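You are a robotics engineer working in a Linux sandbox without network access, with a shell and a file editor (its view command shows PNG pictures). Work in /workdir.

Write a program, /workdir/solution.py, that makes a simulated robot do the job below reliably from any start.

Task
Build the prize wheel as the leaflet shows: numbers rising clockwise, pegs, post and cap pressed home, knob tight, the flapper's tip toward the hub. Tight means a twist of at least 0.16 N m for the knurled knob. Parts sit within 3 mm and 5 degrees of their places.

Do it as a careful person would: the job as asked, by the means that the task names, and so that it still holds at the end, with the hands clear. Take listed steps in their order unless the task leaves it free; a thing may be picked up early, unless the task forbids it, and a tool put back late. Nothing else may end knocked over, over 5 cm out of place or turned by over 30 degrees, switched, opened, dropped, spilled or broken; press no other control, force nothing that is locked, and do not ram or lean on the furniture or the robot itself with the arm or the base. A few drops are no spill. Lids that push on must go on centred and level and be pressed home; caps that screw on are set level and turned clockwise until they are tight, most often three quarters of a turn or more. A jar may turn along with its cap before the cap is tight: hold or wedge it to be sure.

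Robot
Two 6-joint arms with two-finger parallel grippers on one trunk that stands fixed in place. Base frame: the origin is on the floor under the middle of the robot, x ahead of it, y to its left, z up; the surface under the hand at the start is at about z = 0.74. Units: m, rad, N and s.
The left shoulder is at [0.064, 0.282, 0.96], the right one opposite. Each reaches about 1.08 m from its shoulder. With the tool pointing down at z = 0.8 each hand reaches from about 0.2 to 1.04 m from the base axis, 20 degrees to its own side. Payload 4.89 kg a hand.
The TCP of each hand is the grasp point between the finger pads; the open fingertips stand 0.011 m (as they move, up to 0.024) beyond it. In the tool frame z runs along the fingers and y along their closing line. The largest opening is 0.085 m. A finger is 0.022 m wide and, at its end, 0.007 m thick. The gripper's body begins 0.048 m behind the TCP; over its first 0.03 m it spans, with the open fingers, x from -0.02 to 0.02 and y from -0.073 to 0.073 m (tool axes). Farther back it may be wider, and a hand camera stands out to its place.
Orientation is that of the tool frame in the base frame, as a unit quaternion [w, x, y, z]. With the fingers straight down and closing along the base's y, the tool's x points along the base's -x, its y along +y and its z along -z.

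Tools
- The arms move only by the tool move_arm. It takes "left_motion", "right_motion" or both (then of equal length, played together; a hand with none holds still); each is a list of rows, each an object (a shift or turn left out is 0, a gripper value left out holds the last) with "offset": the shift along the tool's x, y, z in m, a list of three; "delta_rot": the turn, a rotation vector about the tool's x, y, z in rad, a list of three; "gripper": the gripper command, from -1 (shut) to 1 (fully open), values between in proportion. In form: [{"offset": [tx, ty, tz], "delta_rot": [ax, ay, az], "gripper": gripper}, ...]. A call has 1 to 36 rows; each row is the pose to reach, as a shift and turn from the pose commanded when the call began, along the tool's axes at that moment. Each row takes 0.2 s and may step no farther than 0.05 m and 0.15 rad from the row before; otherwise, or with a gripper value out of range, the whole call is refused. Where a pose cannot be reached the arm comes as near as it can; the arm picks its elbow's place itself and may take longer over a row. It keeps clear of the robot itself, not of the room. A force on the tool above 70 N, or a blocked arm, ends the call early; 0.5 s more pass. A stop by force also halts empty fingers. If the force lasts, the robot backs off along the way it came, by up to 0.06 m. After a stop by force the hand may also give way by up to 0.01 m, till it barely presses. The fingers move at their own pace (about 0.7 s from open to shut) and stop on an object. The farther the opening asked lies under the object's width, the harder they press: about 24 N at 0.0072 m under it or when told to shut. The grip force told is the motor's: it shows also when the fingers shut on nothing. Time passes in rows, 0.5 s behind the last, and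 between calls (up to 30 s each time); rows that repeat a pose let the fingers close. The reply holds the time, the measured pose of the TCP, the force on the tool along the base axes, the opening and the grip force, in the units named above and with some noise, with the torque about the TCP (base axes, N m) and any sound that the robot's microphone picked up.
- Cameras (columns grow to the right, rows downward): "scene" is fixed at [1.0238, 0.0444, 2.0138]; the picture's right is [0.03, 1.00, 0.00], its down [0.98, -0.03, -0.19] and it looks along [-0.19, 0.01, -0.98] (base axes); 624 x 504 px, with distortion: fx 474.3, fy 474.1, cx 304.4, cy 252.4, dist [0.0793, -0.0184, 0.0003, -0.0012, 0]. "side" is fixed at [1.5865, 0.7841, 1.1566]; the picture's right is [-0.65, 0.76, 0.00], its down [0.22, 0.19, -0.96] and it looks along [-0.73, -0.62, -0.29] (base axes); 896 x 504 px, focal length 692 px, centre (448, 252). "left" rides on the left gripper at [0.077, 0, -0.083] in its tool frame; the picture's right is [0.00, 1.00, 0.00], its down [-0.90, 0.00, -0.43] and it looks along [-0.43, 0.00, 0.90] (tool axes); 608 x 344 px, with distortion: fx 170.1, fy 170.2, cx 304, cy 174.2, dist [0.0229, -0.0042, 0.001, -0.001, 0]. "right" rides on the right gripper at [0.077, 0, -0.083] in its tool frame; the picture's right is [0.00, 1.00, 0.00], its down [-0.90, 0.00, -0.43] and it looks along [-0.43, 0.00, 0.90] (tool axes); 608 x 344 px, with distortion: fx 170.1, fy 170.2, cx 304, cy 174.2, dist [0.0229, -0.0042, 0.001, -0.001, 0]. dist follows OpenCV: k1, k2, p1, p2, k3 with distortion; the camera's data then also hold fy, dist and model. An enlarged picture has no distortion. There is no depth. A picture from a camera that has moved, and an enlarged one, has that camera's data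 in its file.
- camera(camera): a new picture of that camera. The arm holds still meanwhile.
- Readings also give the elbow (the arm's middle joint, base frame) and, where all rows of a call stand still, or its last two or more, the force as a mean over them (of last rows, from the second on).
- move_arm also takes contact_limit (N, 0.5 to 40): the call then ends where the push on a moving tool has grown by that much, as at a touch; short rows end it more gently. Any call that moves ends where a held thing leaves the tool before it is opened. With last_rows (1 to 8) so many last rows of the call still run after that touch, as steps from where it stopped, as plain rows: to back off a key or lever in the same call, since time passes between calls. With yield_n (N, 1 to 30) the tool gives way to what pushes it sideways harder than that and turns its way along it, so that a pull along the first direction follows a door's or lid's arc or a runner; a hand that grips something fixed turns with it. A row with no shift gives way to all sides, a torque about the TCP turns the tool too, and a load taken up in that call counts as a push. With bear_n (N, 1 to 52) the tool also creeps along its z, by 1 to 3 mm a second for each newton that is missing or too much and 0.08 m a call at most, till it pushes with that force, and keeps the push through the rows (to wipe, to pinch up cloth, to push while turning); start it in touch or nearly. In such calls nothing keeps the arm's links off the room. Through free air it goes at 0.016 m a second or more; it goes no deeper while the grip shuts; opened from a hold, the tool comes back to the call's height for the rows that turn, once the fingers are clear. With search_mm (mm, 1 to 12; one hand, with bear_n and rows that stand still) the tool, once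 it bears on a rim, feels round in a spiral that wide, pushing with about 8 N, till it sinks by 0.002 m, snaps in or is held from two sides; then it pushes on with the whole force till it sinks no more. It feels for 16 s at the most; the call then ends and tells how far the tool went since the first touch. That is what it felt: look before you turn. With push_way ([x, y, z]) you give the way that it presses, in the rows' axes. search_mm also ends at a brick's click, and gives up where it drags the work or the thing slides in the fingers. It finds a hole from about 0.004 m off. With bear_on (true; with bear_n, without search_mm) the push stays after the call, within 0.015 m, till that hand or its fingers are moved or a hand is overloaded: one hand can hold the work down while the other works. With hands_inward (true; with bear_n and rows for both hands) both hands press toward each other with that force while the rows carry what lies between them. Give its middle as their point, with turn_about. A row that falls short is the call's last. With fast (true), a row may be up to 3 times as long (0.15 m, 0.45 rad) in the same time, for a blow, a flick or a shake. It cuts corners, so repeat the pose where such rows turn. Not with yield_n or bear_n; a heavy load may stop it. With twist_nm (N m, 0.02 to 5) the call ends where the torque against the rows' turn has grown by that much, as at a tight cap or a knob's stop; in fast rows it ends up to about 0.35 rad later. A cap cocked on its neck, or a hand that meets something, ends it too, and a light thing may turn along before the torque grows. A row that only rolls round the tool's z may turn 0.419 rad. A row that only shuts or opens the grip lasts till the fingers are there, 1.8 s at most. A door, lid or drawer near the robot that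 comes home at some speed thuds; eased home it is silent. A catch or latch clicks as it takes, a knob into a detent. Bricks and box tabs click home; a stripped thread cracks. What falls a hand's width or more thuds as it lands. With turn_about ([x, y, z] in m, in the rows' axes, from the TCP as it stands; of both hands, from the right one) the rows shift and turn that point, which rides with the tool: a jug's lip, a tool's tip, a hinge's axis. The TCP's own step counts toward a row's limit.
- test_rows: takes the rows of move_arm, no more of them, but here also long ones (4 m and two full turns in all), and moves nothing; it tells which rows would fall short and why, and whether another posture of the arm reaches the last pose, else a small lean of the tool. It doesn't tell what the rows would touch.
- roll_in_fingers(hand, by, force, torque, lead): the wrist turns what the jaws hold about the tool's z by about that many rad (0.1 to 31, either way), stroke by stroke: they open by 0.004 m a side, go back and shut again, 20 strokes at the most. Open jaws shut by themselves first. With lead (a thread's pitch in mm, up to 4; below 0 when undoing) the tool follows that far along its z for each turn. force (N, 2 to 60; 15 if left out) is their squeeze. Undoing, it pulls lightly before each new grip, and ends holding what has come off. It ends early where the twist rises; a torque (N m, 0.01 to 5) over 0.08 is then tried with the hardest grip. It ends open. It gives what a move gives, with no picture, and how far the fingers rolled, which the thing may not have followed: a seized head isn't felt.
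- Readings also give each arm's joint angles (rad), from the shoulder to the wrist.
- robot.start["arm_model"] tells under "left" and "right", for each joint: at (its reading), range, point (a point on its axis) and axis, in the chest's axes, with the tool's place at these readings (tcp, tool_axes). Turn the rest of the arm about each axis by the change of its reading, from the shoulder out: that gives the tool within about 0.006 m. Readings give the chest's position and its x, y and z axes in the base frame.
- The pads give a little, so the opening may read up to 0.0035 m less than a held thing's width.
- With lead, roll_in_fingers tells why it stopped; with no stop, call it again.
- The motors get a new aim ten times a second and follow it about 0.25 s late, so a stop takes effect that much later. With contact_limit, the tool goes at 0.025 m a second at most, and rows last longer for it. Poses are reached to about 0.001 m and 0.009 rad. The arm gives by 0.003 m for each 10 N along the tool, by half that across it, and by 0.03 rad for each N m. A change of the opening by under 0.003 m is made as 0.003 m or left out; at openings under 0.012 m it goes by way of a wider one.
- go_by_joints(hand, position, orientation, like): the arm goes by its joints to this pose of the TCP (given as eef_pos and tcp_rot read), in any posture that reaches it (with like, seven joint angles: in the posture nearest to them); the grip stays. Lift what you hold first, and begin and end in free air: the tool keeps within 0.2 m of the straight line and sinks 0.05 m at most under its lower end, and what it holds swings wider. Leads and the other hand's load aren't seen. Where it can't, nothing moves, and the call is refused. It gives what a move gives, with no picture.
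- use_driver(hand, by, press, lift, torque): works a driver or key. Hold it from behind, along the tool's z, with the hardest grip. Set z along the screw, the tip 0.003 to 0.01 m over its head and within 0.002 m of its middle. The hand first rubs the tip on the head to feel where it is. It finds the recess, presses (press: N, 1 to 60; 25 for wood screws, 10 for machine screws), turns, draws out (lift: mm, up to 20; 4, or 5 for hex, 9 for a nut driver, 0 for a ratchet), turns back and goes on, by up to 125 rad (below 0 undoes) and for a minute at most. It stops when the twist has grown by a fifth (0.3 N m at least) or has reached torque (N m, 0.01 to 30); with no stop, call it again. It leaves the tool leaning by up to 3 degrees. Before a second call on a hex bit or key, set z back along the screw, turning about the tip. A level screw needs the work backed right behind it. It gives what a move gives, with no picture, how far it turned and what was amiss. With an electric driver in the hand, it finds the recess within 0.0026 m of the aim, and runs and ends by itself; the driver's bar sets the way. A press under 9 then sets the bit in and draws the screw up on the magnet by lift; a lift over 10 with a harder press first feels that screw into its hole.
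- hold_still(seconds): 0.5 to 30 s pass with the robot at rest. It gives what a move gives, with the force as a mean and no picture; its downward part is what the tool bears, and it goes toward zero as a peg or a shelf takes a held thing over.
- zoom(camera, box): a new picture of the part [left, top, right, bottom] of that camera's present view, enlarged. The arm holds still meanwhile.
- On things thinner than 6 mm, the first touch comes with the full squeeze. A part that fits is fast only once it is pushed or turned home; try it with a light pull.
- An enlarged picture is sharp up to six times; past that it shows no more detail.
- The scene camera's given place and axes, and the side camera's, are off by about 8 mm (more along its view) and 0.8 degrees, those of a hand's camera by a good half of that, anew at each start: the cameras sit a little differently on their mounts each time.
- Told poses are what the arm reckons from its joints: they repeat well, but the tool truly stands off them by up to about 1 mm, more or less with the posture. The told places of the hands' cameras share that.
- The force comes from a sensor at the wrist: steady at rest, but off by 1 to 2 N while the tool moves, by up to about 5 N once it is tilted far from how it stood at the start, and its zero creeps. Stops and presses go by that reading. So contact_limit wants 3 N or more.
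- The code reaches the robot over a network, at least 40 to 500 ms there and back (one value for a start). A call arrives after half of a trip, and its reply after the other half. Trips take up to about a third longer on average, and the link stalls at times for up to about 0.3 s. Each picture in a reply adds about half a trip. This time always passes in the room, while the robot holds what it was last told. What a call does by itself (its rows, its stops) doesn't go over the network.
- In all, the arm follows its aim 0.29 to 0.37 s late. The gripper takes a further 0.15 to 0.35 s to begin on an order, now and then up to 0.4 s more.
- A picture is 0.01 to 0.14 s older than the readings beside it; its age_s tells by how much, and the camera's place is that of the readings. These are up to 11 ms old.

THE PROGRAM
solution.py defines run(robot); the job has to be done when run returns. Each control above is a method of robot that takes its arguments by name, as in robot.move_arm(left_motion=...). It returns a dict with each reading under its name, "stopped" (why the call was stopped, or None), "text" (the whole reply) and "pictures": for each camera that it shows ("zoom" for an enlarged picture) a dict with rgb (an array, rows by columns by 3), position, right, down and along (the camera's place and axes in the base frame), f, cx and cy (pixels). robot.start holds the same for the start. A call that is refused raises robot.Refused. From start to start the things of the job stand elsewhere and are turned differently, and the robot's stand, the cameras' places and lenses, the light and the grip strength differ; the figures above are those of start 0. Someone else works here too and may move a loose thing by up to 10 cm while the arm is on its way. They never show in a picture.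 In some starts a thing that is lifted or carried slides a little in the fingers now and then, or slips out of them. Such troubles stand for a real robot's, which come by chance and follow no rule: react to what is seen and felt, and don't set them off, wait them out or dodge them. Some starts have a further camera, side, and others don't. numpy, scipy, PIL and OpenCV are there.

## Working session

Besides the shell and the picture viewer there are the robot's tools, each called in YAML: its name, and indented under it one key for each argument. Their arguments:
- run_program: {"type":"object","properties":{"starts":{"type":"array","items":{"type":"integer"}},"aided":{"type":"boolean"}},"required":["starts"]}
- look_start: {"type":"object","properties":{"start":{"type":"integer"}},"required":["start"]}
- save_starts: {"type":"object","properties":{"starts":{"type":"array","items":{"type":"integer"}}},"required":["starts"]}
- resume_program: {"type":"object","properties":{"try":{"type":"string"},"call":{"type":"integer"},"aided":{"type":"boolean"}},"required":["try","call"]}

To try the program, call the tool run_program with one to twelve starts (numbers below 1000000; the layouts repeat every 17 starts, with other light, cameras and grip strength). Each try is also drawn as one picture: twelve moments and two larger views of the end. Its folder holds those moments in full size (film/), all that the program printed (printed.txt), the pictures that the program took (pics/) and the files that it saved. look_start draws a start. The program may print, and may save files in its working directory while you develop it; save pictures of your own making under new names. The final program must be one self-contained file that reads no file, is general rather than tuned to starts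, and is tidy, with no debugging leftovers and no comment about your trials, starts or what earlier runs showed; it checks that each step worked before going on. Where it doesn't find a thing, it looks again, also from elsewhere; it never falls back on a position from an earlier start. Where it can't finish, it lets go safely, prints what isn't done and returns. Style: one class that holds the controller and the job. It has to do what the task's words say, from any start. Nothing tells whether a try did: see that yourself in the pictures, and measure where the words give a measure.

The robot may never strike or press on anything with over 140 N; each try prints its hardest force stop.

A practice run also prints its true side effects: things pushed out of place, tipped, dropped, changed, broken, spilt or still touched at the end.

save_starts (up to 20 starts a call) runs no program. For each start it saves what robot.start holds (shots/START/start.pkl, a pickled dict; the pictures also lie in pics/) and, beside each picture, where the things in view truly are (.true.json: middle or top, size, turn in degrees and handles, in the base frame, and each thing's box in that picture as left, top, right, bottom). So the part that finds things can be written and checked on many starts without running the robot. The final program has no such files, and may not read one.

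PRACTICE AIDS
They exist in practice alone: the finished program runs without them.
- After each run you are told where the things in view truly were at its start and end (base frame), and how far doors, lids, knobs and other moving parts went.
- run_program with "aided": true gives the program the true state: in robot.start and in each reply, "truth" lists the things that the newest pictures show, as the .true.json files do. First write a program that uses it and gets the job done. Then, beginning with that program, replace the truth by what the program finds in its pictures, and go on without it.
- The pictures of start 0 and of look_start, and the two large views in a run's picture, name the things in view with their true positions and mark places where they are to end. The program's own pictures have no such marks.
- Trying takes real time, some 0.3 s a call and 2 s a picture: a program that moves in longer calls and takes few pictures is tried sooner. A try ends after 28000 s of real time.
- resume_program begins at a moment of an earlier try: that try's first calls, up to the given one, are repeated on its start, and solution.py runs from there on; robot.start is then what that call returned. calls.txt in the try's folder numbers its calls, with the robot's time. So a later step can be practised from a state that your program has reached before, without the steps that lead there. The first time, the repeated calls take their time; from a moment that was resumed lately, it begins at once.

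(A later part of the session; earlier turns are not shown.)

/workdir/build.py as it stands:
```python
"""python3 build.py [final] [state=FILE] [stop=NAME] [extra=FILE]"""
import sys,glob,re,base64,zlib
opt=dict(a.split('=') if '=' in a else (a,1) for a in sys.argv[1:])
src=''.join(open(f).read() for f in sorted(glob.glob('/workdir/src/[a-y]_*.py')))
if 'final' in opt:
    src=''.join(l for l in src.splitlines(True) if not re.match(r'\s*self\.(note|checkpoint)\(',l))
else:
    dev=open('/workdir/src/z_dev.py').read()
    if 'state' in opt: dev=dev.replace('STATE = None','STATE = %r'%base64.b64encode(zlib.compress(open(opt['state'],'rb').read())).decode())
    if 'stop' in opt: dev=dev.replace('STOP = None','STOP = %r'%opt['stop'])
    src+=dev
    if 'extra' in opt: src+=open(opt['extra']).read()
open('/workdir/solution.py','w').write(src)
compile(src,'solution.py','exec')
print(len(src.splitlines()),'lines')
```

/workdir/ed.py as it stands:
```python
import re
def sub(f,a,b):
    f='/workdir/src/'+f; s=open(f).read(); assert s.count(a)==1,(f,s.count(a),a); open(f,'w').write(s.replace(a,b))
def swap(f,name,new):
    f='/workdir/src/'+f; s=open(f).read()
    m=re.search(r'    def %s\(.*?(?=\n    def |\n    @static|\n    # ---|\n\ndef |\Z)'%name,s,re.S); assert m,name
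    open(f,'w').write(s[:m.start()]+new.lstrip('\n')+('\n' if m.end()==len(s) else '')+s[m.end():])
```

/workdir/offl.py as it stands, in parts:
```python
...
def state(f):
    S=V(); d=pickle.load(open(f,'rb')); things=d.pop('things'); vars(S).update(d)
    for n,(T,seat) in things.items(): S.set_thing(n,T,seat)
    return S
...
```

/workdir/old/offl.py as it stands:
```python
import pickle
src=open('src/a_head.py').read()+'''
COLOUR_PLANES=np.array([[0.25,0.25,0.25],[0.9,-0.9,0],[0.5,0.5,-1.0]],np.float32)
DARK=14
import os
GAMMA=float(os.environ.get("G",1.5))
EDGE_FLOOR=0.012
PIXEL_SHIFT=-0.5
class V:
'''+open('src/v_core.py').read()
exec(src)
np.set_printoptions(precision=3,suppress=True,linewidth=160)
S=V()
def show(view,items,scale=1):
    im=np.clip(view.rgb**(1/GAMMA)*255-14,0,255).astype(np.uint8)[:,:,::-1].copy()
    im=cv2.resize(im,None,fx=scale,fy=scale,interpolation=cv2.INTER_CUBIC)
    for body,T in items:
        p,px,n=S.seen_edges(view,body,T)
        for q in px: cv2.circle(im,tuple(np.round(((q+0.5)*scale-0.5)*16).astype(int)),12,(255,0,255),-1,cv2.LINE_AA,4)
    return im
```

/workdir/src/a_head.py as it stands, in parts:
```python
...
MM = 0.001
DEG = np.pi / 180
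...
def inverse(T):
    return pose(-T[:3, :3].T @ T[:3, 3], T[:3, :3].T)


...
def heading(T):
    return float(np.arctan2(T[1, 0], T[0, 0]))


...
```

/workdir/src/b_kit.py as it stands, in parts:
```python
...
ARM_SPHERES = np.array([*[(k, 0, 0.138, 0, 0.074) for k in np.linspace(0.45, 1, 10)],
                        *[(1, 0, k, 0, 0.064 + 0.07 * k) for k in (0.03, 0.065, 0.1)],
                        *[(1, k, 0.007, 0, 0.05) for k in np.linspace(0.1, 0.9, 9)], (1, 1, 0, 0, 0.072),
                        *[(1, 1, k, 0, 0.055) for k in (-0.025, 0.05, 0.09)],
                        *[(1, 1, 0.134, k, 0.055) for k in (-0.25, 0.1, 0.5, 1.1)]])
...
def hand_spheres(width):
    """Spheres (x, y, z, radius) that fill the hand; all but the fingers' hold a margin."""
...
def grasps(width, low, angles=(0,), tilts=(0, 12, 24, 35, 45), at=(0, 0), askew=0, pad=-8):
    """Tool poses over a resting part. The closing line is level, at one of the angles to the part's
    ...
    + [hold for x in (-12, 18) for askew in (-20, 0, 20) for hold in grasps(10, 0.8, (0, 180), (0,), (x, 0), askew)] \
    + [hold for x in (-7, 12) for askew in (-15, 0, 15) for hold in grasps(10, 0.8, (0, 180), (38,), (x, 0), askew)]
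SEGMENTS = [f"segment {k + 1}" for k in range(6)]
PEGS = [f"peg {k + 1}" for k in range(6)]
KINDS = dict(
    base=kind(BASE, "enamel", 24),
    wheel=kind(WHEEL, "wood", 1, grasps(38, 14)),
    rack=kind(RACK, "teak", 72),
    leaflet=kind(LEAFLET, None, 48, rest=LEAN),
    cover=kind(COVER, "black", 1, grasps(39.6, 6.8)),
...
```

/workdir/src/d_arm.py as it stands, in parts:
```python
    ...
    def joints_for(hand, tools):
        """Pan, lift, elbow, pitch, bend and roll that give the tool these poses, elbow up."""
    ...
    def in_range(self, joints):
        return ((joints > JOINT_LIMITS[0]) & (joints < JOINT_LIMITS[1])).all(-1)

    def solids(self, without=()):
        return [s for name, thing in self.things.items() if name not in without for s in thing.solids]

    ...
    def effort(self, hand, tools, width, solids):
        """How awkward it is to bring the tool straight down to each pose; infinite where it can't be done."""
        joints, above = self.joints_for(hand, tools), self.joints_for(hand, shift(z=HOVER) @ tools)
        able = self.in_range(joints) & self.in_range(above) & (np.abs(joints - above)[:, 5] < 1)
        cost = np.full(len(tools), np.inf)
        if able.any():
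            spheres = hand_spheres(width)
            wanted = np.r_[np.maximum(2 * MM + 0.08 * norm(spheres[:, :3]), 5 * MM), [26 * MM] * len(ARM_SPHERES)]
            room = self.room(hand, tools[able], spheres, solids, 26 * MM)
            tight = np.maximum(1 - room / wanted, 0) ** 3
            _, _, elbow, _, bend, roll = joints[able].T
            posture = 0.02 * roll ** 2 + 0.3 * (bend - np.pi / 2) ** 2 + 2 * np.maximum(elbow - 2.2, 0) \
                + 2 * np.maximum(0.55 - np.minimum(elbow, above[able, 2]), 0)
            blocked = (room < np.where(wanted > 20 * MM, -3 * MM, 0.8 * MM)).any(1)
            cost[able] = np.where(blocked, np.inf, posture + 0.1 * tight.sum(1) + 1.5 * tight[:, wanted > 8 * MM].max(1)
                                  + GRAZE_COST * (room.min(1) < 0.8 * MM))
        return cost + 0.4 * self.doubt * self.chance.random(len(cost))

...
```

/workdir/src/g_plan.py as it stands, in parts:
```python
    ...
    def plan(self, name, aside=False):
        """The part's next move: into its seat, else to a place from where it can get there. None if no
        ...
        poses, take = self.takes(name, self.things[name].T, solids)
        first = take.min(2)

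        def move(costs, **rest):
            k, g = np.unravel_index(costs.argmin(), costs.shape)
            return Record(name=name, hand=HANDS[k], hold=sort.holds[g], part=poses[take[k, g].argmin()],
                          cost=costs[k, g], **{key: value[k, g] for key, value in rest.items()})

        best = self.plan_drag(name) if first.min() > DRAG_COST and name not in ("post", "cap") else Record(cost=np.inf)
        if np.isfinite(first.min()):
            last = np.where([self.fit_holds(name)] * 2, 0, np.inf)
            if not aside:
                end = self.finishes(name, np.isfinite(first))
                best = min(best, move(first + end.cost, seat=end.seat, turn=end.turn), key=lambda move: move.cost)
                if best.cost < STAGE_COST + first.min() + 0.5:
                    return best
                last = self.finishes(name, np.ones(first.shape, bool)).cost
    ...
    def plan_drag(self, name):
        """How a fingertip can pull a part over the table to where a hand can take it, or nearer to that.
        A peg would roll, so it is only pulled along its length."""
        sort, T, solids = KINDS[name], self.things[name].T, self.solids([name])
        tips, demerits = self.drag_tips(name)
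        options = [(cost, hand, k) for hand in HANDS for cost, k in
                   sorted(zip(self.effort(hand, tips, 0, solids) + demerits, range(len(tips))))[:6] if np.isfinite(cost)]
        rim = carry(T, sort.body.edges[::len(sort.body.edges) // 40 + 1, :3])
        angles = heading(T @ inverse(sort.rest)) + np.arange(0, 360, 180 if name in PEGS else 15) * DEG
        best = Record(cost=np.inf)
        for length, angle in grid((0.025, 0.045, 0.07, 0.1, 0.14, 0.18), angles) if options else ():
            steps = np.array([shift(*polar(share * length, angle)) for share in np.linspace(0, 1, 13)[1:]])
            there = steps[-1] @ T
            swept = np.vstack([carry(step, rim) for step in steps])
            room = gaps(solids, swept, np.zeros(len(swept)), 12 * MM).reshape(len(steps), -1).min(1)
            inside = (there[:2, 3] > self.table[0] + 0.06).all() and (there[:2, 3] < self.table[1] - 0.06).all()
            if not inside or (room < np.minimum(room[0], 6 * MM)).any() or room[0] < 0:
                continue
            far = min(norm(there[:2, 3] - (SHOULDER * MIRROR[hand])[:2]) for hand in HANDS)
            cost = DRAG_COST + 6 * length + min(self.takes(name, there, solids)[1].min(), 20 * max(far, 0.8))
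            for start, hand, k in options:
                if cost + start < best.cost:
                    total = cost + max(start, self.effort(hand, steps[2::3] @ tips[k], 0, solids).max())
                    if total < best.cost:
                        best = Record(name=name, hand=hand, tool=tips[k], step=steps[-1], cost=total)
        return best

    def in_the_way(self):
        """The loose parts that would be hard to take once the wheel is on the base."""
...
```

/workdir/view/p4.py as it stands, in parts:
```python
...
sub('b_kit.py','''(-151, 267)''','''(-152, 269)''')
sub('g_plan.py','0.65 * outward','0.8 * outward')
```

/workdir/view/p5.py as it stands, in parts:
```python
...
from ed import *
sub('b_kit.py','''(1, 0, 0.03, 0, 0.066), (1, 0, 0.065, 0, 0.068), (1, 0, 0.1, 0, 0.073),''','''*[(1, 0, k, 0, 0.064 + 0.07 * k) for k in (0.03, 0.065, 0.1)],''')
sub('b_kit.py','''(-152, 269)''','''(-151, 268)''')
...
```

```bash
cd /workdir && cat src/i_job.py src/z_dev.py
```

```text
    # ------------------------------------------------------------ handling

    def opening(self, hand, tool, width, solids):
        """The widest useful opening around a part for which the fingers have room."""
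        for spare in np.array([20, 14, 10, 8]) * MM:
            if self.room(hand, tool[None], hand_spheres(width + spare), solids).min() > 2.5 * MM:
                return width + spare
        return width + 6 * MM

    @staticmethod
    def alike(name, T, like):
        """Of the poses that are all the same as T for a round part, the one nearest to like."""
        return T @ turn(z=heading(inverse(T) @ like)) if KINDS[name].turns == 1 or name in PEGS else T

    def lift(self, hand, height=HOVER):
        self.relax(hand)
        self.go(hand, shift(z=height) @ self.tool(hand), pace=0.5)

    def descend(self, hand, tool, width, name):
        """Brings the open fingers down around a thing."""
        over = max(s.corners[:, 2].max() for s in self.things[name].solids) - tool[2, 3] + fingertip(width)
        self.go(hand, shift(z=max(over, 10 * MM) + 6 * MM) @ tool, width)
        self.slide(hand, tool, contact_limit=6)
        self.note("at grasp", twist_between(tool, self.tool(hand)) / MM, self.force(hand))
        if self.tool(hand)[2, 3] > tool[2, 3] + 2.5 * MM:
            raise Trouble(f"the fingers met something at the {name}")
        self.relax(hand)

    def take(self, move):
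        """Looks at a part from above, grips it and lifts it. Returns False if it lies otherwise than planned."""
        hand, name, hold = move.hand, move.name, move.hold
        self.travel(hand, shift(z=HOVER + KINDS[name].rest[2, 3]) @ move.part @ hold.tool, hold.span + 20 * MM)
        self.measure(hand, name)
        part = self.alike(name, self.things[name].T, move.part)
        tool, solids = part @ hold.tool, self.solids([name])
        if norm(twist_between(move.part, part)[3:]) > 0.5 or np.isinf(self.effort(hand, tool[None], hold.span + 6 * MM, solids)):
            return False
        self.descend(hand, tool, self.opening(hand, tool, hold.span, solids), name)
        self.grip(hand, 0)
        self.note("grip", self.width(hand), hold.width, self.force(hand))
        if not hold.width - 4 * MM < self.width(hand) < hold.span + 2 * MM:
            raise Trouble(f"the fingers missed the {name}")
        grip = inverse(self.tool(hand)) @ tool @ inverse(hold.square)
        grip[1, 3] = inverse(hold.square)[1, 3]
        self.held = Record(hand=hand, name=name, grip=grip, width=hold.width)
        if self.fitted("wheel"):
            self.draw_out(hand)
        self.lift(hand)
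        return True

    def draw_out(self, hand):
        """Draws the held part out from under the wheel, if it reaches under its rim."""
        points = carry(self.tool(hand), self.load_spheres()[:, :3]) - self.things["wheel"].T[:3, 3]
        depth = KINDS["wheel"].radius + 3 * MM - norm(points[points[:, 2] < 0, :2]).min(initial=1)
        if depth > 0:
            self.lift(hand, 5 * MM)
            self.go(hand, shift(*1.2 * depth * unit(points.mean(0)[:2])) @ self.tool(hand), pace=0.5)

    def let_go(self):
        """Opens the fingers and lifts them off."""
        hand, name = self.held.hand, self.held.name
        self.relax(hand)
        self.held = None
        self.grip(hand, self.opening(hand, self.tool(hand), self.width(hand) + 1.5 * MM, self.solids([name])))
        self.lift(hand)

    def height_over(self, place):
        return self.things[self.held.name].T[2, 3] - place[2, 3]

    def set_down(self, place):
        """Lays the held part on a free place of the table."""
        hand, name, planned = self.held.hand, self.held.name, place @ inverse(self.held.grip)
        self.travel(hand, shift(z=25 * MM) @ planned)
        self.slide(hand, shift(z=-6 * MM) @ planned, contact_limit=4)
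        self.note("laid", name, self.height_over(place) / MM)
        self.let_go()
        self.set_thing(name, place)

    def lay_aside(self):
        """Lays the held part down wherever the hand can do so best."""
        hand, name = self.held.hand, self.held.name
        places = np.vstack([shift(*spot, TABLE) @ spins(12) @ KINDS[name].rest for spot in self.free_spots(name)])
        costs = self.effort(hand, places @ inverse(self.held.grip), self.held.width + 8 * MM, self.solids([name]))
        self.set_down(places[costs.argmin()])

    def bear(self, hand, force, tools=None, **options):
        """Bears straight down with a force, in one place or along a way."""
        self.move(hand, tools or [self.tool(hand)] * 6, bear_n=force, push_way=(-self.tool(hand)[2, :3]).tolist(), **options)

    def drag(self, move):
        """Pulls a part over the table with the shut fingertips."""
        hand, name, before = move.hand, move.name, self.middle(move.name)
        self.travel(hand, shift(z=HOVER) @ move.tool, OPEN / 2)
        self.measure(hand, name)
        tool = shift(*self.middle(name) - before) @ move.tool
        self.go(hand, shift(z=CLOSE) @ tool, 0)
        if not self.slide(hand, shift(z=-5 * MM) @ tool, contact_limit=4):
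            raise Trouble(f"the fingertips missed the {name}")
        self.bear(hand, 4)
        self.bear(hand, 4, list(self.line(self.tool(hand), move.step @ self.tool(hand))[::2]))
        self.set_thing(name, move.step @ self.things[name].T)
        self.lift(hand)
        self.survey()

    def goal_for(self, place, planned):
        """The tool's pose that brings the held part to a place, near to the planned pose of the tool."""
        return self.alike(self.held.name, place, planned @ self.held.grip) @ inverse(self.held.grip)

    def rocked(self, name, place):
        """A peg's place as it leans when the wheel rocks under the push on its rim."""
        if name not in PEGS:
            return place
        axis = np.cross(UP, unit((place - self.things["wheel"].T)[:3, 3]))
        return nudged(place @ shift(z=10 * MM), np.r_[0, 0, 0, axis * 2 * DEG]) @ shift(z=-10 * MM)

    def insert(self, place, planned, search):
        """Lowers the held part into a place, with a last look at it just before it can meet a rim.
        Returns whether it went in."""
        hand, name, fitting = self.held.hand, self.held.name, FITTINGS[self.held.name]
        self.slide(hand, shift(z=fitting.entry + 8 * MM) @ self.goal_for(place, planned), contact_limit=5)
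        self.measure_load()
        goal = self.goal_for(place, planned)
        if not self.possible(hand, goal, self.held.width, self.solids([name])):
            raise Trouble(f"the {name} has slid too far in the fingers")
        over, end = shift(z=fitting.entry + 5 * MM) @ goal, shift(z=fitting.lowest) @ goal
        self.follow(hand, [*self.line(self.tool(hand), over), *self.line(over, end)], contact_limit=5)
        self.note("down", name, self.height_over(place) / MM, self.force(hand), twist_between(goal, self.tool(hand)) / MM)
        if search and self.height_over(place) > fitting.within:
            self.bear(hand, 8, search_mm=4)
            self.relax(hand)
            self.slide(hand, shift(z=min(fitting.lowest - self.height_over(place), 0)) @ self.tool(hand), contact_limit=5)
            self.note("searched", name, self.height_over(place) / MM, self.force(hand), twist_between(goal, self.tool(hand)) / MM)
        return -6.5 * MM < self.height_over(place) < fitting.within

    def fit(self, move):
        """Brings the held part into its seat, lets it go and checks it there."""
        hand, name, host = move.hand, move.name, SEATS[move.name][0]
        eye = (move.seat @ move.hold.tool @ self.mount[hand])[2, 3] - move.seat[2, 3]
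        above = shift(z=max(FITTINGS[name].entry + 30 * MM, 75 * MM - eye))
        self.focus = name
        self.home.discard(name)
        for attempt in range(3):
            self.travel(hand, above @ self.things[host].T @ move.seat @ move.hold.tool)
            self.measure_seat(hand, name)
            place = self.things[host].T @ move.seat
            if self.insert(self.rocked(name, place), place @ move.hold.tool, attempt > 0):
                self.let_go()
                seat = self.alike(name, move.seat, np.eye(4))
                self.set_thing(name, self.things[host].T @ seat, seat)
                self.inspect(hand, name)
                return
            self.lift(hand, above[2, 3] - self.height_over(place))
        raise Trouble(f"the {name} doesn't go into its seat")

    def handiest(self, name, tools, width, angles=(0,)):
        """Of the tool's poses in a fitted thing's frame, the one that serves best while the thing, or the
        wheel that carries it, turns by the angles. Returns the effort, the hand and the pose."""
        T = self.things[name].T
        axle = self.things["wheel"].T if name in PEGS else T
        ways = np.array([axle @ turn(z=angle) @ inverse(axle) @ T for angle in angles])[:, None] @ tools
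        options = []
        for hand in HANDS:
            joints = self.joints_for(hand, ways)
            costs = self.effort(hand, ways.reshape(-1, 4, 4), width, self.solids([name, *PEGS])).reshape(len(ways), -1).max(0)
            costs += 0.1 * np.abs(joints[0] - self.joints_for(hand, self.tool(hand))).sum(1)
            costs[(np.abs(np.diff(joints[..., 5], axis=0)) > 1).any(0)] = np.inf
            options.append((costs.min(), hand, tools[costs.argmin()]))
        return min(options, key=lambda option: option[0])

    def reach_for(self, name, tools, width, angles=(0,)):
        """Brings the handier hand over a fitted thing. Returns it and its best pose in the thing's frame."""
        cost, hand, tool = self.handiest(name, tools, width, angles)
        if np.isinf(cost):
            raise Trouble(f"no hand can get at the {name}")
        above = shift(z=40 * MM) @ self.things[name].T @ tool
        self.travel(hand, above, width)
        self.inspect(hand, name)
        self.travel(hand, above, width)
        return hand, tool

    def spin(self, name, angle):
        """Turns the wheel on its axle or the flapper on its pin."""
        handle = HANDLES[name if name == "flapper" else "peg" if self.fitted("cover") else "hub"]
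        shares, width = np.linspace(0, 1, int(abs(angle) / (8 * DEG)) + 2), handle.width + 8 * MM
        goal = self.things[name].T @ turn(z=angle)
        hand, tool = self.reach_for(name, handle.tools, width, angle * shares)
        start = self.things[name].T
        angle += wrap(heading(inverse(start) @ goal) - angle)
        self.descend(hand, start @ tool, width, name)
        self.grip(hand, handle.width - 3 * MM)
        self.follow(hand, [start @ turn(z=angle * share) @ tool for share in shares], pace=0.7)
        self.note("turned", self.force(hand), self.reading[hand + "_ft_torque"])
        self.grip(hand, width)
        self.move_thing(name, start @ turn(z=angle))
        self.lift(hand)
        self.inspect(hand, name)

    def tighten(self):
        """Screws the knob down till it is tight."""
        handle = HANDLES["knob"]
        hand, tool = self.reach_for("knob", handle.tools, handle.width + 8 * MM, span(0.9, 0.45))
        tool = self.things["knob"].T @ tool
        self.slide(hand, shift(z=28 * MM) @ tool)
        for _ in range(6):
            self.slide(hand, tool, contact_limit=6)
            reply = self.call("roll_in_fingers", hand=hand, by=17, lead=THREAD_LEAD, torque=TIGHT, force=30)
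            self.note("rolled", twist_between(tool, self.tool(hand)) / MM, self.force(hand))
            if reply["stopped"]:
                self.lift(hand)
                return
        raise Trouble("the knob doesn't get tight")

    def secure(self, name):
        """Presses or screws a part home. It is home once it snaps or the shut fingertips find it low enough."""
        tops = ROUND @ shift(z=KINDS[name].corners[:, 2].max()) @ DOWN @ shift(z=-fingertip(0))
        if name == "knob":
            self.tighten()
        elif name in PEGS and self.handiest(name, tops, 0)[0] > 2 * TURN_COST:
            angles = np.array([-90, -60, -30, 30, 60, 90]) * DEG
            self.spin("wheel", min(angles, key=lambda angle: self.handiest(name, tops, 0, [angle])[0] + 0.1 * abs(angle)))
        hand, tool = self.reach_for(name, tops, 0)
        tool, self.focus = self.things[name].T @ tool, name
        self.go(hand, shift(z=14 * MM) @ tool)
        if not self.slide(hand, shift(z=-10 * MM) @ tool, contact_limit=5):
            self.forget(name)
            raise Trouble(f"the fingertips missed the {name}")
        self.note("touched", name, twist_between(tool, self.tool(hand)) / MM, self.force(hand))
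        for force, reach in [(6, 0)] if name == "knob" else PUSHES:
            self.move(hand, [shift(*self.force(hand) * GIVE * (1, 1, 0)) @ self.tool(hand)])
            strokes = [shift(*reach * at) @ self.tool(hand) for at in WIGGLE if reach]
            self.bear(hand, force, [self.tool(hand)] * 3 + strokes + [self.tool(hand)] * 3)
            if self.tool(hand)[2, 3] - tool[2, 3] < FITTINGS[name].home:
                self.home.add(name)
            self.note("pressed", name, force, name in self.home, twist_between(tool, self.tool(hand)) / MM, self.force(hand))
            if name in self.home:
                break
        self.lift(hand, 40 * MM)
        self.inspect(hand, name)
        if name not in self.home:
            raise Trouble(f"the {name} doesn't go home")

    # ------------------------------------------------------------ the job

    def advance(self, names):
        """Makes the next move toward fitting the easiest of some alike parts."""
        if self.missing(names) == names:
            raise Trouble(f"the {names[0]} isn't to be seen")
        move = self.choose([name for name in names if name in self.things])
        self.note("plan", move)
        if hasattr(move, "step"):
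            self.drag(move)
        elif getattr(move, "turn", 0):
            self.spin("wheel", move.turn)
        elif not self.take(move):
            return
        elif hasattr(move, "place"):
            self.set_down(move.place)
        else:
            self.fit(move)

    def turn_due(self, name):
        """How far the wheel has to turn for its blue segment to face the post, or the flapper for its tip
        to face the hub."""
        T, goal = (self.things[SEGMENTS[4]].T, 0) if name == "wheel" else (self.things[name].T, np.pi)
        return wrap(goal - heading(inverse(self.things["base"].T) @ T))

    def undone(self):
        return [name for name in sum(STEPS, []) if not self.fitted(name) or not (FITTINGS[name].home is None or name in self.home)]

    def due(self):
        """The parts that the leaflet's first open step still asks for."""
        return next(filter(None, ([name for name in names if name in self.undone()] for names in STEPS)), [])

    def next_move(self):
        """Does the next thing of the leaflet's first open step."""
        if self.table is None:
            self.get_bearings()
        if self.due() == ["cover"]:
            self.review(SEGMENTS)
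        due = self.due()
        loose = [name for name in due if not self.fitted(name)]
        if self.fitted("flapper") and abs(self.turn_due("flapper")) > 2.5 * DEG:
            self.spin("flapper", self.turn_due("flapper"))
        elif loose in (["cover"], ["flapper"]) and abs(self.turn_due("wheel")) > 5 * DEG:
            self.spin("wheel", np.clip(self.turn_due("wheel"), -120 * DEG, 120 * DEG))
        elif loose:
            self.advance(loose)
        else:
            self.secure(due[0])
        if due and not self.due():
            self.review(["flapper"])

    def finished(self):
        return not self.undone() and abs(self.turn_due("flapper")) <= 2.5 * DEG

    def clear_hands(self):
        """Gets the hands empty and away from all things."""
        for hand in HANDS:
            if self.tool(hand)[2, 3] < TABLE + 0.14:
                if not self.held and self.reading[hand + "_finger_force"] > 2:
                    self.grip(hand, self.width(hand) + 8 * MM)
                self.relax(hand)
                self.go(hand, self.arm_at(hand, self.column(hand, self.tool(hand), TABLE + 0.15))[0], pace=0.5)
        if self.held:
            self.lay_aside()
        self.park()

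    def build(self):
        """Works through the leaflet. After a setback it clears the hands and takes stock."""
        self.rise()
        troubled, moves, fewest = False, 0, np.inf
        while not self.finished() and self.doubt < MOST_SETBACKS and moves < MOST_MOVES:
            try:
                if troubled:
                    self.clear_hands()
                    if self.table is not None:
                        self.survey()
                troubled, moves = False, moves + 1
                self.checkpoint()
                self.next_move()
            except Trouble as trouble:
                print(f"Setback: {trouble}.")
                troubled, self.doubt = True, self.doubt + 1
            left = len(self.undone()) + sum(not self.fitted(name) for name in SEATS)
            if left < fewest:
                self.doubt, self.ghosts, moves, fewest = 0, [], 0, left
        try:
            self.clear_hands()
        except Trouble as trouble:
            print(f"The hands aren't clear: {trouble}.")
        print("The prize wheel is built." if self.finished() else f"Not done: {', '.join(self.undone()) or 'aiming the flapper'}.")


def run(robot):
    WheelBuilder(robot).build()


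# ======== development hooks (not part of the final program)
import base64, pickle, time, traceback, zlib
np.set_printoptions(precision=2, suppress=True, linewidth=200)
STATE = None
STOP = None


class Dev(WheelBuilder):
    calls = 0
    shots = 0
    truth = {}

    def call(self, control, **arguments):
        self.calls += 1
        reply = super().call(control, **arguments)
        if reply.get("stopped"):
            print("   stop:", str(reply["stopped"])[:110])
        if reply.get("heard"):
            print("[%d] heard" % self.calls, reply["heard"], self.focus)
        if reply.get("truth"):
            self.truth = reply["truth"]
        return reply

    def rise(self):
        if not STATE:
            super().rise()

    def note(self, *args):
        out, T = [], None
        for a in args:
            if isinstance(a, np.ndarray) and a.shape == (4, 4):
                T = a
                out.append("(%.1f %.1f %.1f h%.1f t%.1f)" % (*(a[:3, 3] * 1000 - (0, 0, 740)), heading(a) / DEG, np.arccos(min(a[2, 2], 1)) / DEG))
            elif isinstance(a, Record) and hasattr(a, "rgb"):
                im = np.clip(np.maximum(a.rgb, 0) ** (1 / GAMMA) * 255 - 14, 0, 255).astype(np.uint8)[:, :, ::-1].copy()
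                for p in self.seen_edges(a, KINDS[args[1]].body, T)[1]:
                    cv2.circle(im, (int(p[0] * 16), int(p[1] * 16)), 10, (255, 0, 255), -1, cv2.LINE_AA, 4)
                self.shots += 1
                tag = "v%03d_%s_%s" % (self.shots, args[0], args[1].replace(" ", ""))
                cv2.imwrite(tag + ".jpg", im)
                keep = {**vars(a), "rgb": a.rgb.astype(np.float16)}
                pickle.dump((keep, args[1], T, {n: (t.T, t.seat) for n, t in self.things.items()}, self.held and vars(self.held), {h: self.tool(h) for h in HANDS}), open(tag + ".pkl", "wb"))
                out.append("v%03d" % self.shots)
            elif isinstance(a, Record) and hasattr(a, "step"):
                out.append("%s %s DRAG %s cost %.1f" % (a.name, a.hand, a.step[:2, 3], a.cost))
            elif isinstance(a, Record):
                out.append("%s %s %s tilt %d w%.0f cost %.1f turn %d %s" % (a.name, a.hand, "rough" * a.hold.rough, round(a.hold.tilt / DEG), a.hold.width / MM, a.cost, round(getattr(a, "turn", 0) / DEG), a.place[:2, 3] if hasattr(a, "place") else ""))
            elif isinstance(a, float):
                out.append("%.4g" % a)
            elif isinstance(a, np.ndarray) and args[0] in ('calibrate', 'adjust') and a.shape == (3,):
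                out.append(str(a * 1000))
            else:
                out.append(str(a))
        if args[0] != "find":
            print("[%d %.0fs]" % (self.calls, self.reading["time"]), *out)

    def checkpoint(self):
        keep = {k: v for k, v in vars(self).items() if k not in ("robot", "lens")}
        keep["reading"] = {k: v for k, v in self.reading.items() if k != "pictures"}
        keep["things"] = {n: (t.T, t.seat) for n, t in self.things.items()}
        keep["lens"] = {c: Record(**{**vars(v), "rgb": None}) for c, v in self.lens.items()}
        pickle.dump(keep, open("state%04d.pkl" % self.calls, "wb"))
        print("== checkpoint", self.calls, "real %.0f" % (time.time() - BEGAN))
        if STOP and self.fitted(STOP):
            raise KeyboardInterrupt


def run(robot):
    global BEGAN
    BEGAN = time.time()
    if STATE:
        job = Dev.__new__(Dev)
        vars(job).update(pickle.loads(zlib.decompress(base64.b64decode(STATE))))
        job.robot, things, job.things = robot, job.things, {}
        for name, (T, seat) in things.items():
            job.set_thing(name, T, seat)
        job.reading.update(robot.start)
    else:
        job = Dev(robot)
    try:
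        job.build()
    except KeyboardInterrupt:
        pass
    except Exception:
        print(traceback.format_exc()[-700:])
    print("real %.0f s, %d calls" % (time.time() - BEGAN, job.calls))
    print("\n" * 1900)
```

```bash
cd /workdir && cat t_plan.py && cat view/i3.py && cat view/i0.py && cat view/collect.py && cat offl.py && cat pr.sh
```

```text
from offl import *
for s in map(int,sys.argv[1:]) if len(sys.argv)>1 else range(17):
    S=V()
    G=pickle.load(open(f'survey/layout{s}.pkl','rb'))
    for n,T in G.items(): S.set_thing(n,T)
    b=G['base'][:2,3]; S.table=np.array([[b[0]-0.42,b[1]-0.58],[b[0]+0.4,b[1]+0.6]])
    out=[];t0=time.time()
    def show(m):
        n=m.name
        if hasattr(m,'step'): return n[:3]+n[-1]+':%sDRAG(%.2f,%.2f)/%.1f'%(m.hand[0].upper(),*m.step[:2,3],m.cost)
        return n[:3]+n[-1]+':%s%+d%s/%.1f'%(m.hand[0].upper(),round(m.hold.tilt/DEG),'~'*m.hold.rough,m.cost)+('>(%.2f,%.2f)'%tuple(m.place[:2,3]) if hasattr(m,'place') else 'T%d'%round(m.turn/DEG) if m.turn else '')
    for names in STEPS:
        for k in range(30):
            loose=[n for n in names if not S.fitted(n)]
            if not loose: break
            try: m=S.choose(loose)
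            except Trouble:
                n=loose[0]; out.append('NONE-%s(%.2f,%.2f)'%(n,*S.things[n].T[:2,3])); S.set_thing(n,S.things[SEATS[n][0]].T@S.seats(n)[1][0],S.seats(n)[1][0]); continue
            n=m.name
            if m.cost>1.5: out.append(('EARLY ' if n not in names else '')+show(m))
            if hasattr(m,'step'): S.set_thing(n,m.step@S.things[n].T); continue
            if hasattr(m,'place'): S.set_thing(n,m.place); continue
            host=SEATS[n][0]
            if m.turn: S.move_thing(host,S.things[host].T@turn(z=m.turn))
            seat=m.seat if n!='post' else SEATS[n][1][0]
            S.set_thing(n,S.things[host].T@seat,seat)
    print(s,'%.0fs'%(time.time()-t0),' '.join(out),flush=True)
from i0 import *
S=state('runs/030_start77/state0058.pkl'); name='peg 2'
T=S.things[name].T; sort=KINDS[name]; solids=S.solids([name])
for wheel in (0,1):
  if wheel: solids=solids+placed(BUILT,S.things['base'].T)
  for x in (-3,4):
    for askew in (-32,-16,0,16,32):
        row=[]
        for tilt in (30,38,45,50,55,60,65):
            best=None
            for h in grasps(10,0.8,(0,180),(tilt,),(x,0),askew):
                tool=T@inverse(sort.rest)@h.tool
                j=S.joints_for('right',tool)
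                if not S.in_range(j): continue
                sp=hand_spheres(h.span+6*MM)
                room=S.room('right',tool[None],sp,solids,0.04)[0]; big=np.r_[sp[:,3],ARM_SPHERES[:,4]]>20*MM
                k=np.flatnonzero(big)[room[big].argmin()]
                e=S.effort('right',tool[None],h.span+6*MM,solids)[0]
                if best is None or room[k]>best[0]: best=(room[k],k-len(sp),e)
            row.append('%5.0f@%3d/%4.1f'%(best[0]/MM,best[1],best[2]) if best else ' '*14)
        print(wheel,x,'%3d'%askew,' '.join(row))
import sys,re; sys.path.insert(0,'/workdir')
from offl import *
def load_set(f):
    keep,things,table,truth=pickle.load(open(f,'rb'))
    S=V(); S.table=table
    for n,(t,seat) in things.items(): S.set_thing(n,t,seat)
    views={k:[Record(**{**v,'rgb':v['rgb'].astype(np.float32)}) for v in vs] for k,vs in keep.items()}
    return S,views,truth


class Collector(Dev):
    def throw(self, name, on_work):
        rng = self.rng
        for _ in range(2):
            move = self.plan(name, aside=True) if name in self.things else None
            if not move or hasattr(move, "step"):
                return
            if name == "post":
                pass
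            if self.take(move):
                break
        else:
            return
        hand, centre = move.hand, self.things["base"].T[:3, 3]
        for _ in range(300):
            if on_work:
                spot = centre[:2] + polar(0.1 * rng.random() ** 0.5, rng.random() * 7)
            else:
                spots = self.free_spots(name)
                spot = spots[rng.integers(len(spots))]
            way = polar(1, rng.random() * 7)
            mid = self.middle(name)
            goal = shift(*spot, TABLE + (0.11 if on_work else 0.07) + 0.04 * rng.random()) @ turn(z=rng.normal() * 0.6) @ shift(*-mid) @ self.tool(hand)
            tools = np.array([shift(*way * k * 0.03) @ goal for k in range(-4, 3)])
            if self.effort(hand, tools, 0.07, self.solids([name])).max() < 1.5:
                break
        self.travel(hand, tools[0])
        width, self.held = self.width(hand), None
        self.forget(name)
        rows = self.rows(hand, list(tools[1:]) + [tools[-1]])
        for row in rows[1:]:
            row["gripper"] = float(np.clip(2 * (width + 0.012) / OPEN - 1, -1, 1))
        self.call("move_arm", **{hand + "_motion": rows})
        print("thrown", name, spot, way)

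    def record(self, tag):
        self.park()
        self.find_work()
        centre = self.things["base"].T[:3, 3] + 45 * MM * UP
        views = dict(scene=self.overview("scene"))
        truth = [self.truth]
        views["close"] = [self.look("scene", centre, 0.14)]
        truth.append(self.truth)
        hand = self.look_down(centre, 0.16)
        self.measure_work(hand)
        tools = self.vantages(hand, centre, 0.16, 40 * MM)
        chosen = [0]
        for _ in range(3):
            eyes = (tools @ self.mount[hand])[:, :3, 3]
            chosen.append(np.min([norm(eyes - eyes[k]) for k in chosen], 0).argmax())
        views["hand"] = []
        for k in sorted(chosen, key=lambda k: self.joints_for(hand, tools[k])[5]):
            self.travel(hand, tools[k], OPEN)
            views["hand"].append(self.look(hand, centre, 0.125))
            truth.append(self.truth)
        keep = {k: [{**vars(v), "rgb": v.rgb.astype(np.float16)} for v in vs] for k, vs in views.items()}
        pickle.dump((keep, {n: (t.T, t.seat) for n, t in self.things.items()}, self.table, truth), open("set_%s.pkl" % tag, "wb"))
        self.checkpoint()

    def next_move(self):
        if self.table is None:
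            self.get_bearings()
            self.rng = np.random.default_rng(int(self.things["base"].T[0, 3] * 1e6))
            self.mode = MODES[round(self.robot.start["left_eef_pos"][0] * 1e4) % len(MODES)] if 0 else None
            far = max(self.things[p].T[0, 3] for p in PEGS if p in self.things) > 0.99
            self.limit = SEGMENTS[5] if far or self.things["base"].T[0, 3] > 0.75 else SEGMENTS[2]
            self.queue = [(p, True) for p in PEGS] + [("record", "pegs")] + [(n, False) for n in ("cap", "knob", "flapper", "post")] + [("record", "small")] + [("cover", True), ("record", "cover")]
            if self.limit == SEGMENTS[2]:
                self.queue = [(SEGMENTS[3], True), ("record", "s4"), (SEGMENTS[4], True), (SEGMENTS[5], True), ("record", "s6")] + self.queue[2:]
        if not self.fitted(self.limit):
            return super().next_move()
        while self.queue:
            name, how = self.queue.pop(0)
            try:
                self.record(how) if name == "record" else self.throw(name, how)
            except Trouble as trouble:
                print("trouble", name, trouble)
                self.clear_hands()
        raise KeyboardInterrupt


Dev = Collector
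import pickle,time,sys,glob
from mont import mont
exec(''.join(open(f).read() for f in sorted(glob.glob('/workdir/src/[a-y]_*.py'))))
class V(WheelBuilder):
    def __init__(self): self.things={}; self.notes=[]; self.held=None; self.doubt=0; self.table=None; self.chance=np.random.default_rng(0)
    def note(self,*a): self.notes.append(a)
np.set_printoptions(precision=3,suppress=True,linewidth=160)
def to8(im): return np.clip(np.maximum(im,0)**(1/GAMMA)*255-14,0,255).astype(np.uint8)[:,:,::-1].copy()
def replay(f):
    keep,name,T,things,held,tools=pickle.load(open(f,'rb'))
    v=Record(**keep); v.rgb=v.rgb.astype(np.float32)
    S=V()
    for n,(t,seat) in things.items(): S.set_thing(n,t,seat)
    S.held=held and Record(**held); S.tools=tools
    return S,v,name,T
def draw(S,v,body,T,im=None,col=(255,0,255)):
    if im is None: im=to8(v.rgb)
    for p in S.seen_edges(v,body,T)[1]: cv2.circle(im,(int(p[0]*16),int(p[1]*16)),10,col,-1,cv2.LINE_AA,4)
    return im
def state(f):
    S=V(); d=pickle.load(open(f,'rb')); things=d.pop('things'); vars(S).update(d)
    for n,(T,seat) in things.items(): S.set_thing(n,T,seat)
    return S
def put(S,hand,T):
    S.reading[hand+'_eef_pos']=T[:3,3]; S.reading[hand+'_tcp_rot']=np.roll(Rotation.from_matrix(T[:3,:3]).as_quat(),1)
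import json,os
def overviews(run):
    """[(camera, [pictures])] of each overview that a run took"""
    fs=sorted(glob.glob(f'runs/{run}/pics/*.json'),key=lambda f:int(os.path.basename(f).split('_')[0])); out=[]
    for k,f in enumerate(fs):
        n,c=os.path.basename(f)[:-5].split('_')
        if int(n)>0 and c!='zoom': out.append((c,fs[k:k+10]))
    return out
def views_of(S,cam,fs):
    vs=[]
    for f in fs:
        d=json.load(open(f)); d['rgb']=cv2.imread(f[:-5]+'.png')[:,:,::-1]
        v=S.view_of(d); v.pose=v.told@S.trim[cam]
        if cam=='scene': v.arms=[x for h in HANDS for x in placed(HAND,PARKED[h])]
        else: v.arms=placed(fingers(OPEN),v.told@inverse(S.mount[cam]))
        vs.append(v)
    return vs
def chart_image(S,chart,z=2):
    im=np.clip(np.exp(chart.tones@np.linalg.inv(TONE_PLANES).T)*150,0,255).astype(np.uint8)[:,:,::-1].copy()
    im=cv2.resize(im,None,fx=z,fy=z,interpolation=cv2.INTER_CUBIC); eye=chart.views[0].pose[:3,3]
    for n,th in S.things.items():
        p,_=outline_of(KINDS[n].body,carry(inverse(th.T),eye)); p=carry(th.T,p); r=p-eye
        q=(eye[:2]+r[:,:2]*(eye[2]-CHART_LEVEL)/-r[:,2:]-CHART_CORNER)/CELL*z+0.5
        for a in q[::2]: cv2.circle(im,(int(a[1]*16),int(a[0]*16)),10,(255,0,255),-1,cv2.LINE_AA,4)
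    return im
#!/bin/bash
# ./pr.sh RUNDIRPREFIX [width] [regex]
cat runs/$1*/printed.txt | grep -v '^ *$' | grep -v 'stop: stopped in row .* hand): the force on the tool changed' | grep -v '^    \|^  File\|^== checkpoint' | grep -E "${3:-.}" | cut -c1-${2:-200}
```

```bash
cd /workdir && python3 - <<'E'
from ed import *
sub('g_plan.py','name not in ("post", "cap") else','name not in ("post", "cap", *PEGS) else')
sub('g_plan.py','''to where a hand can take it, or nearer to that.
        A peg would roll, so it is only pulled along its length."""''','''to where a hand can take it, or nearer to that."""''')
sub('g_plan.py','''        angles = heading(T @ inverse(sort.rest)) + np.arange(0, 360, 180 if name in PEGS else 15) * DEG
''','')
sub('g_plan.py','0.14, 0.18), angles)','0.14, 0.18), np.arange(0, 360, 15) * DEG)')
E
cat > view/j1.py <<'E'
from i0 import *
S=state('runs/030_start77/state0058.pkl'); name='peg 2'
T=S.things[name].T; sort=KINDS[name]; solids=S.solids([name])
print(T[:3,3], heading(T@inverse(sort.rest))/DEG)
for x in (-11,-9,-7,-3,8,12,15):
    for askew in (-32,-25,-16,0,16,25):
        row=[]
        for tilt in (30,35,38,41,44,48):
            best=None
            for h in grasps(10,0.8,(0,180),(tilt,),(x,0),askew):
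                tool=T@inverse(sort.rest)@h.tool
                j=S.joints_for('right',tool)
                if not S.in_range(j): continue
                sp=hand_spheres(h.span+6*MM)
                room=S.room('right',tool[None],sp,solids,0.04)[0]; big=np.r_[sp[:,3],ARM_SPHERES[:,4]]>20*MM
                k=np.flatnonzero(big)[room[big].argmin()]
                e=S.effort('right',tool[None],h.span+6*MM,solids)[0]
                if best is None or room[k]>best[0]: best=(room[k],k-len(sp),e)
            row.append('%5.0f@%3d/%4.1f'%(best[0]/MM,best[1],best[2]) if best else ' '*14)
        print(x,'%3d'%askew,' '.join(row))
E
cd view && python3 j1.py 2>&1 | tail -50; cd ..; python3 view/j1.py | tail -50
```

```text
Traceback (most recent call last):
  File "/workdir/view/j1.py", line 2, in <module>
    S=state('runs/030_start77/state0058.pkl'); name='peg 2'
  File "/workdir/offl.py", line 21, in state
    S=V(); d=pickle.load(open(f,'rb')); things=d.pop('things'); vars(S).update(d)
                         ~~~~^^^^^^^^
FileNotFoundError: [Errno 2] No such file or directory: 'runs/030_start77/state0058.pkl'
[ 1.007 -0.139  0.745] 44.82681811713231
-11 -32   -11@  9/ inf    -1@  9/ 8.1     2@  9/ 1.6    -4@-49/ inf   -10@-49/ inf   -16@-49/ inf
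-11 -25   -10@  9/ inf    -0@  9/ 7.9     2@  9/ 1.4     3@  9/ 1.5     2@  9/ 1.7    -2@  9/ 8.5
-11 -16   -12@  9/ inf    -2@  9/ 8.4     0@  9/ 7.8     1@  8/ 1.7    -0@  8/ 8.1    -4@  8/ inf
-11   0   -26@  9/ inf   -16@  8/ inf   -13@  8/ inf   -12@  8/ inf   -14@  8/ inf   -18@  8/ inf
-11  16   -58@  8/ inf   -45@  8/ inf   -40@  8/ inf   -38@  8/ inf   -38@  8/ inf   -41@  8/ inf
-11  25                  -71@  8/ inf   -68@  8/ inf   -65@  8/ inf   -64@  8/ inf   -64@  8/ inf
-9 -32   -13@  9/ inf    -3@  9/ inf    -1@  9/ 8.0    -3@-49/ inf    -9@-49/ inf   -16@-49/ inf
-9 -25   -13@  9/ inf    -3@  9/ 8.5     0@  9/ 7.8     1@  9/ 1.8     0@  9/ 8.0    -4@  9/ inf
-9 -16   -15@  9/ inf    -5@  9/ inf    -2@  9/ 8.3    -1@  9/ 8.1    -2@  8/ inf    -6@  8/ inf
-9   0   -29@  9/ inf   -18@  8/ inf   -15@  8/ inf   -14@  8/ inf   -16@  8/ inf   -20@  8/ inf
-9  16   -60@  8/ inf   -48@  8/ inf   -43@  8/ inf   -41@  8/ inf   -41@  8/ inf   -43@  8/ inf
-9  25                  -73@  8/ inf   -70@  8/ inf   -68@  8/ inf   -67@  8/ inf   -67@  8/ inf
-7 -32   -16@  9/ inf    -6@  9/ inf    -3@  9/ 8.6    -2@-49/ inf    -9@-49/ inf   -16@-49/ inf
-7 -25   -15@  9/ inf    -5@  9/ inf    -2@  9/ 8.3    -1@  9/ 8.3    -2@  9/ 8.5    -6@  9/ inf
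-7 -16   -18@  9/ inf    -7@  9/ inf    -4@  9/ inf    -3@  9/ inf    -4@  9/ inf    -8@  9/ inf
-7   0   -32@  9/ inf   -20@  8/ inf   -17@  8/ inf   -16@  8/ inf   -18@  8/ inf   -22@  8/ inf
-7  16   -62@  8/ inf   -51@  8/ inf   -46@  8/ inf   -44@  8/ inf   -43@  8/ inf   -46@  8/ inf
-7  25                                 -72@  8/ inf   -70@  8/ inf   -70@  8/ inf   -70@  8/ inf
-3 -32   -22@  9/ inf   -11@  9/ inf    -7@  9/ inf    -6@  9/ inf    -7@-49/ inf   -16@-49/ inf
-3 -25   -21@  9/ inf   -10@  9/ inf    -6@  9/ inf    -5@  9/ inf    -6@  9/ inf    -9@  9/ inf
-3 -16   -24@  9/ inf   -12@  9/ inf    -9@  9/ inf    -7@  9/ inf    -8@  9/ inf   -12@  9/ inf
-3   0   -39@  9/ inf   -25@  8/ inf   -22@  8/ inf   -21@  8/ inf   -21@  8/ inf   -25@  8/ inf
-3  16   -67@  9/ inf   -57@  8/ inf   -52@  8/ inf   -49@  8/ inf   -49@  8/ inf   -51@  8/ inf
-3  25                                 -76@  8/ inf   -74@  8/ inf   -73@  8/ inf   -74@  8/ inf
8 -32   -40@  9/ inf   -25@  9/ inf   -21@  9/ inf   -19@  9/ inf   -19@  9/ inf   -21@  9/ inf
8 -25   -39@  9/ inf   -24@  9/ inf   -20@  9/ inf   -17@  9/ inf   -17@  9/ inf   -20@  9/ inf
8 -16   -42@  9/ inf   -27@  9/ inf   -22@  9/ inf   -20@  9/ inf   -20@  9/ inf   -23@  9/ inf
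8   0   -60@  9/ inf   -41@  9/ inf   -35@  9/ inf   -33@  8/ inf   -33@  8/ inf   -36@  8/ inf
8  16                  -70@  8/ inf   -66@  8/ inf   -64@  8/ inf   -64@  8/ inf   -65@  8/ inf
8  25                                                                              -83@  8/ inf
12 -32   -47@  9/ inf   -31@  9/ inf   -26@  9/ inf   -23@  9/ inf   -23@  9/ inf   -26@  9/ inf
12 -25   -46@  9/ inf   -30@  9/ inf   -25@  9/ inf   -22@  9/ inf   -22@  9/ inf   -24@  9/ inf
12 -16   -50@  9/ inf   -32@  9/ inf   -27@  9/ inf   -25@  9/ inf   -24@  9/ inf   -27@  9/ inf
12   0   -67@  9/ inf   -48@  9/ inf   -41@  9/ inf   -38@  8/ inf   -37@  8/ inf   -40@  8/ inf
12  16                                 -70@  8/ inf   -67@  8/ inf   -67@  8/ inf   -69@  8/ inf
12  25                                                                                          
15 -32   -53@  9/ inf   -36@  9/ inf   -30@  9/ inf   -27@  9/ inf   -27@  9/ inf   -29@  9/ inf
15 -25   -52@  9/ inf   -34@  9/ inf   -29@  9/ inf   -26@  9/ inf   -25@  9/ inf   -28@  9/ inf
15 -16   -56@  9/ inf   -37@  9/ inf   -31@  9/ inf   -28@  9/ inf   -28@  9/ inf   -30@  9/ inf
15   0   -71@  9/ inf   -53@  9/ inf   -46@  9/ inf   -42@  9/ inf   -41@  8/ inf   -43@  8/ inf
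15  16                                 -73@  8/ inf   -70@  8/ inf   -69@  8/ inf   -70@  8/ inf
15  25                                                                                          
```

```bash
cd /workdir && python3 - <<'E'
from ed import *
sub('b_kit.py','for x in (-7, 12) for askew in (-15, 0, 15) for hold in grasps(10, 0.8, (0, 180), (38,), (x, 0), askew)]','for x in (-8, 12) for askew in (-22, 0, 22) for hold in grasps(10, 0.8, (0, 180), (40,), (x, 0), askew)]')
sub('d_arm.py','np.where(wanted > 20 * MM, -3 * MM, 0.8 * MM)).any(1)','np.where(wanted > 20 * MM, -9 * MM, 0.8 * MM)).any(1)')
E
grep -n "GRAZE" src/*.py; time python3 t_plan.py 9 8 3
```

```text
src/b_kit.py:17:TURN_COST, STAGE_COST, DRAG_COST, GRAZE_COST = 1.0, 2.5, 5.0, 6.0
src/d_arm.py:67:                                  + GRAZE_COST * (room.min(1) < 0.8 * MM))
src/g_plan.py:154:                if after > min(before + 0.7 + 0.4 * self.doubt, DRAG_COST + GRAZE_COST):
9 4s EARLY peg3:R-40~/11.5>(0.72,-0.47) seg4:L-35/1.9T-120 seg5:L-24/1.6T-30 peg5:R+35/1.8T-30 peg1:R+0/2.8>(0.56,-0.46) peg4:R+15~/4.8>(0.52,0.23)
8 3s seg6:L-24/1.7T90 peg1:L+25/2.5T-60 peg5:R-45/3.5>(0.66,-0.46)
3 4s peg2:L-15~/3.9>(0.57,0.36) peg3:L+15~/4.2>(0.53,0.22)
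real	0m11.447s
user	0m21.701s
sys	0m0.120s
```

```bash
cd /workdir && cat > view/j2.py <<'E'
from i0 import *
for run in ('027_start26','028_start43','029_start60','030_start77'):
    fs=sorted(glob.glob(f'runs/{run}/state*.pkl'))
    for f in fs[1:3]:
        S=state(f); S.doubt=0
        name=max((p for p in PEGS if p in S.things),key=lambda p:S.things[p].T[0,3])
        T=S.things[name].T
        m=S.plan(name,aside=True)
        if m:
            tool=m.part@m.hold.tool; sp=hand_spheres(m.hold.span+6*MM)
            room=S.room('right',tool[None],sp,S.solids([name]),0.04)[0]
            loc=(KINDS[name].rest@m.hold.square)[:3,3]/MM
            print(run,name,T[:3,3],S.things['leaflet'].T[:3,3],'cost %.1f tilt %d room %.1f'%(m.cost,m.hold.tilt/DEG,room.min()/MM),room.argmin()-len(sp),loc,m.hold.span, S.in_the_way())
        else: print(run,'none')
E
python3 view/j2.py
```

```text
027_start26 peg 1 [ 1.007 -0.138  0.745] [ 0.609 -0.12   0.74 ] cost 11.6 tilt -40 room -0.1 8 [-15.264   0.     26.129] 0.018447393579652555 ['peg 1']
027_start26 peg 1 [ 1.007 -0.138  0.745] [ 0.609 -0.12   0.74 ] cost 11.6 tilt -40 room -0.2 8 [-15.264   0.     26.129] 0.018447393579652555 ['peg 1']
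028_start43 peg 1 [ 1.007 -0.139  0.745] [ 0.611 -0.117  0.74 ] cost 11.6 tilt -40 room -0.3 9 [-15.264   0.     26.129] 0.018447393579652555 ['peg 1']
028_start43 peg 1 [ 1.006 -0.133  0.745] [ 0.612 -0.118  0.74 ] cost 13.0 tilt -40 room -5.5 9 [-15.264   0.     26.129] 0.01 ['peg 1']
029_start60 peg 1 [ 1.009 -0.137  0.745] [ 0.612 -0.121  0.74 ] cost 12.1 tilt -40 room -2.3 9 [-15.264   0.     26.129] 0.018447393579652555 ['peg 1']
029_start60 peg 1 [ 1.009 -0.137  0.745] [ 0.612 -0.121  0.74 ] cost 12.1 tilt -40 room -2.3 9 [-15.264   0.     26.129] 0.018447393579652555 ['peg 1']
030_start77 peg 2 [ 1.007 -0.139  0.745] [ 0.611 -0.118  0.74 ] cost 11.6 tilt -40 room -0.3 9 [-15.264   0.     26.129] 0.018447393579652555 ['peg 2']
030_start77 peg 2 [ 1.007 -0.14   0.745] [ 0.611 -0.118  0.74 ] cost 11.5 tilt -40 room 0.2 9 [-15.264   0.     26.129] 0.018447393579652555 ['peg 2']
```

```bash
cd /workdir && cat view/h2.py && python3 view/h2.py | tail -50 && python3 build.py
```

```text
import glob,re
for d in sorted(glob.glob('/workdir/runs/*')):
    try: L=open(d+'/printed.txt').read().splitlines()
    except: continue
    n=0; out=[]; t0=0
    for l in L:
        m=re.match(r'\[(\d+) (\d+)s\] (\w+) (.*)',l)
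        if not m: continue
        if m[3]=='grip': n+=1; t0=int(m[2])
        if m[3]=='DROP': out.append('#%d %s +%ds'%(n,m[4].split('(')[0],int(m[2])-t0))
    if n>=15 or out: print(d.split('/')[-1],n,out)
015_start0 14 ['#11 peg 3  +3s']
018_start17 16 ['#8 segment 5  +4s', '#12 peg 3  +4s']
018_start19 15 []
019_start17 24 ['#9 segment 6  +1s', '#18 peg 1  +4s', '#22 cover  +3s']
019_start18 22 ['#3 segment 1  +3s', '#9 segment 6  +4s']
019_start19 25 ['#13 peg 3  +4s']
019_start20 18 []
020_start24 10 ['#9 peg 4  +2s']
027_start25 21 []
027_start27 27 ['#7 segment 5  +1s', '#10 peg 3  +1s']
027_start28 24 []
028_start29 22 []
028_start30 24 ['#7 segment 3  +2s', '#14 peg 6  +2s']
028_start43 19 ['#2 peg 1  +1s']
028_start45 30 ['#5 segment 1  +3s', '#11 segment 6  +4s', '#13 peg 6  +2s', '#18 peg 2  +6s']
029_start31 22 []
029_start32 20 []
029_start33 27 ['#11 segment 6  +2s', '#12 segment 6  +1s', '#19 peg 2  +4s', '#21 peg 2  +5s']
029_start60 17 ['#1 bearing  +4s']
030_start71 15 []
030_start74 18 ['#8 segment 6  +2s']
030_start77 21 []
030_start80 19 []
1843 lines
```

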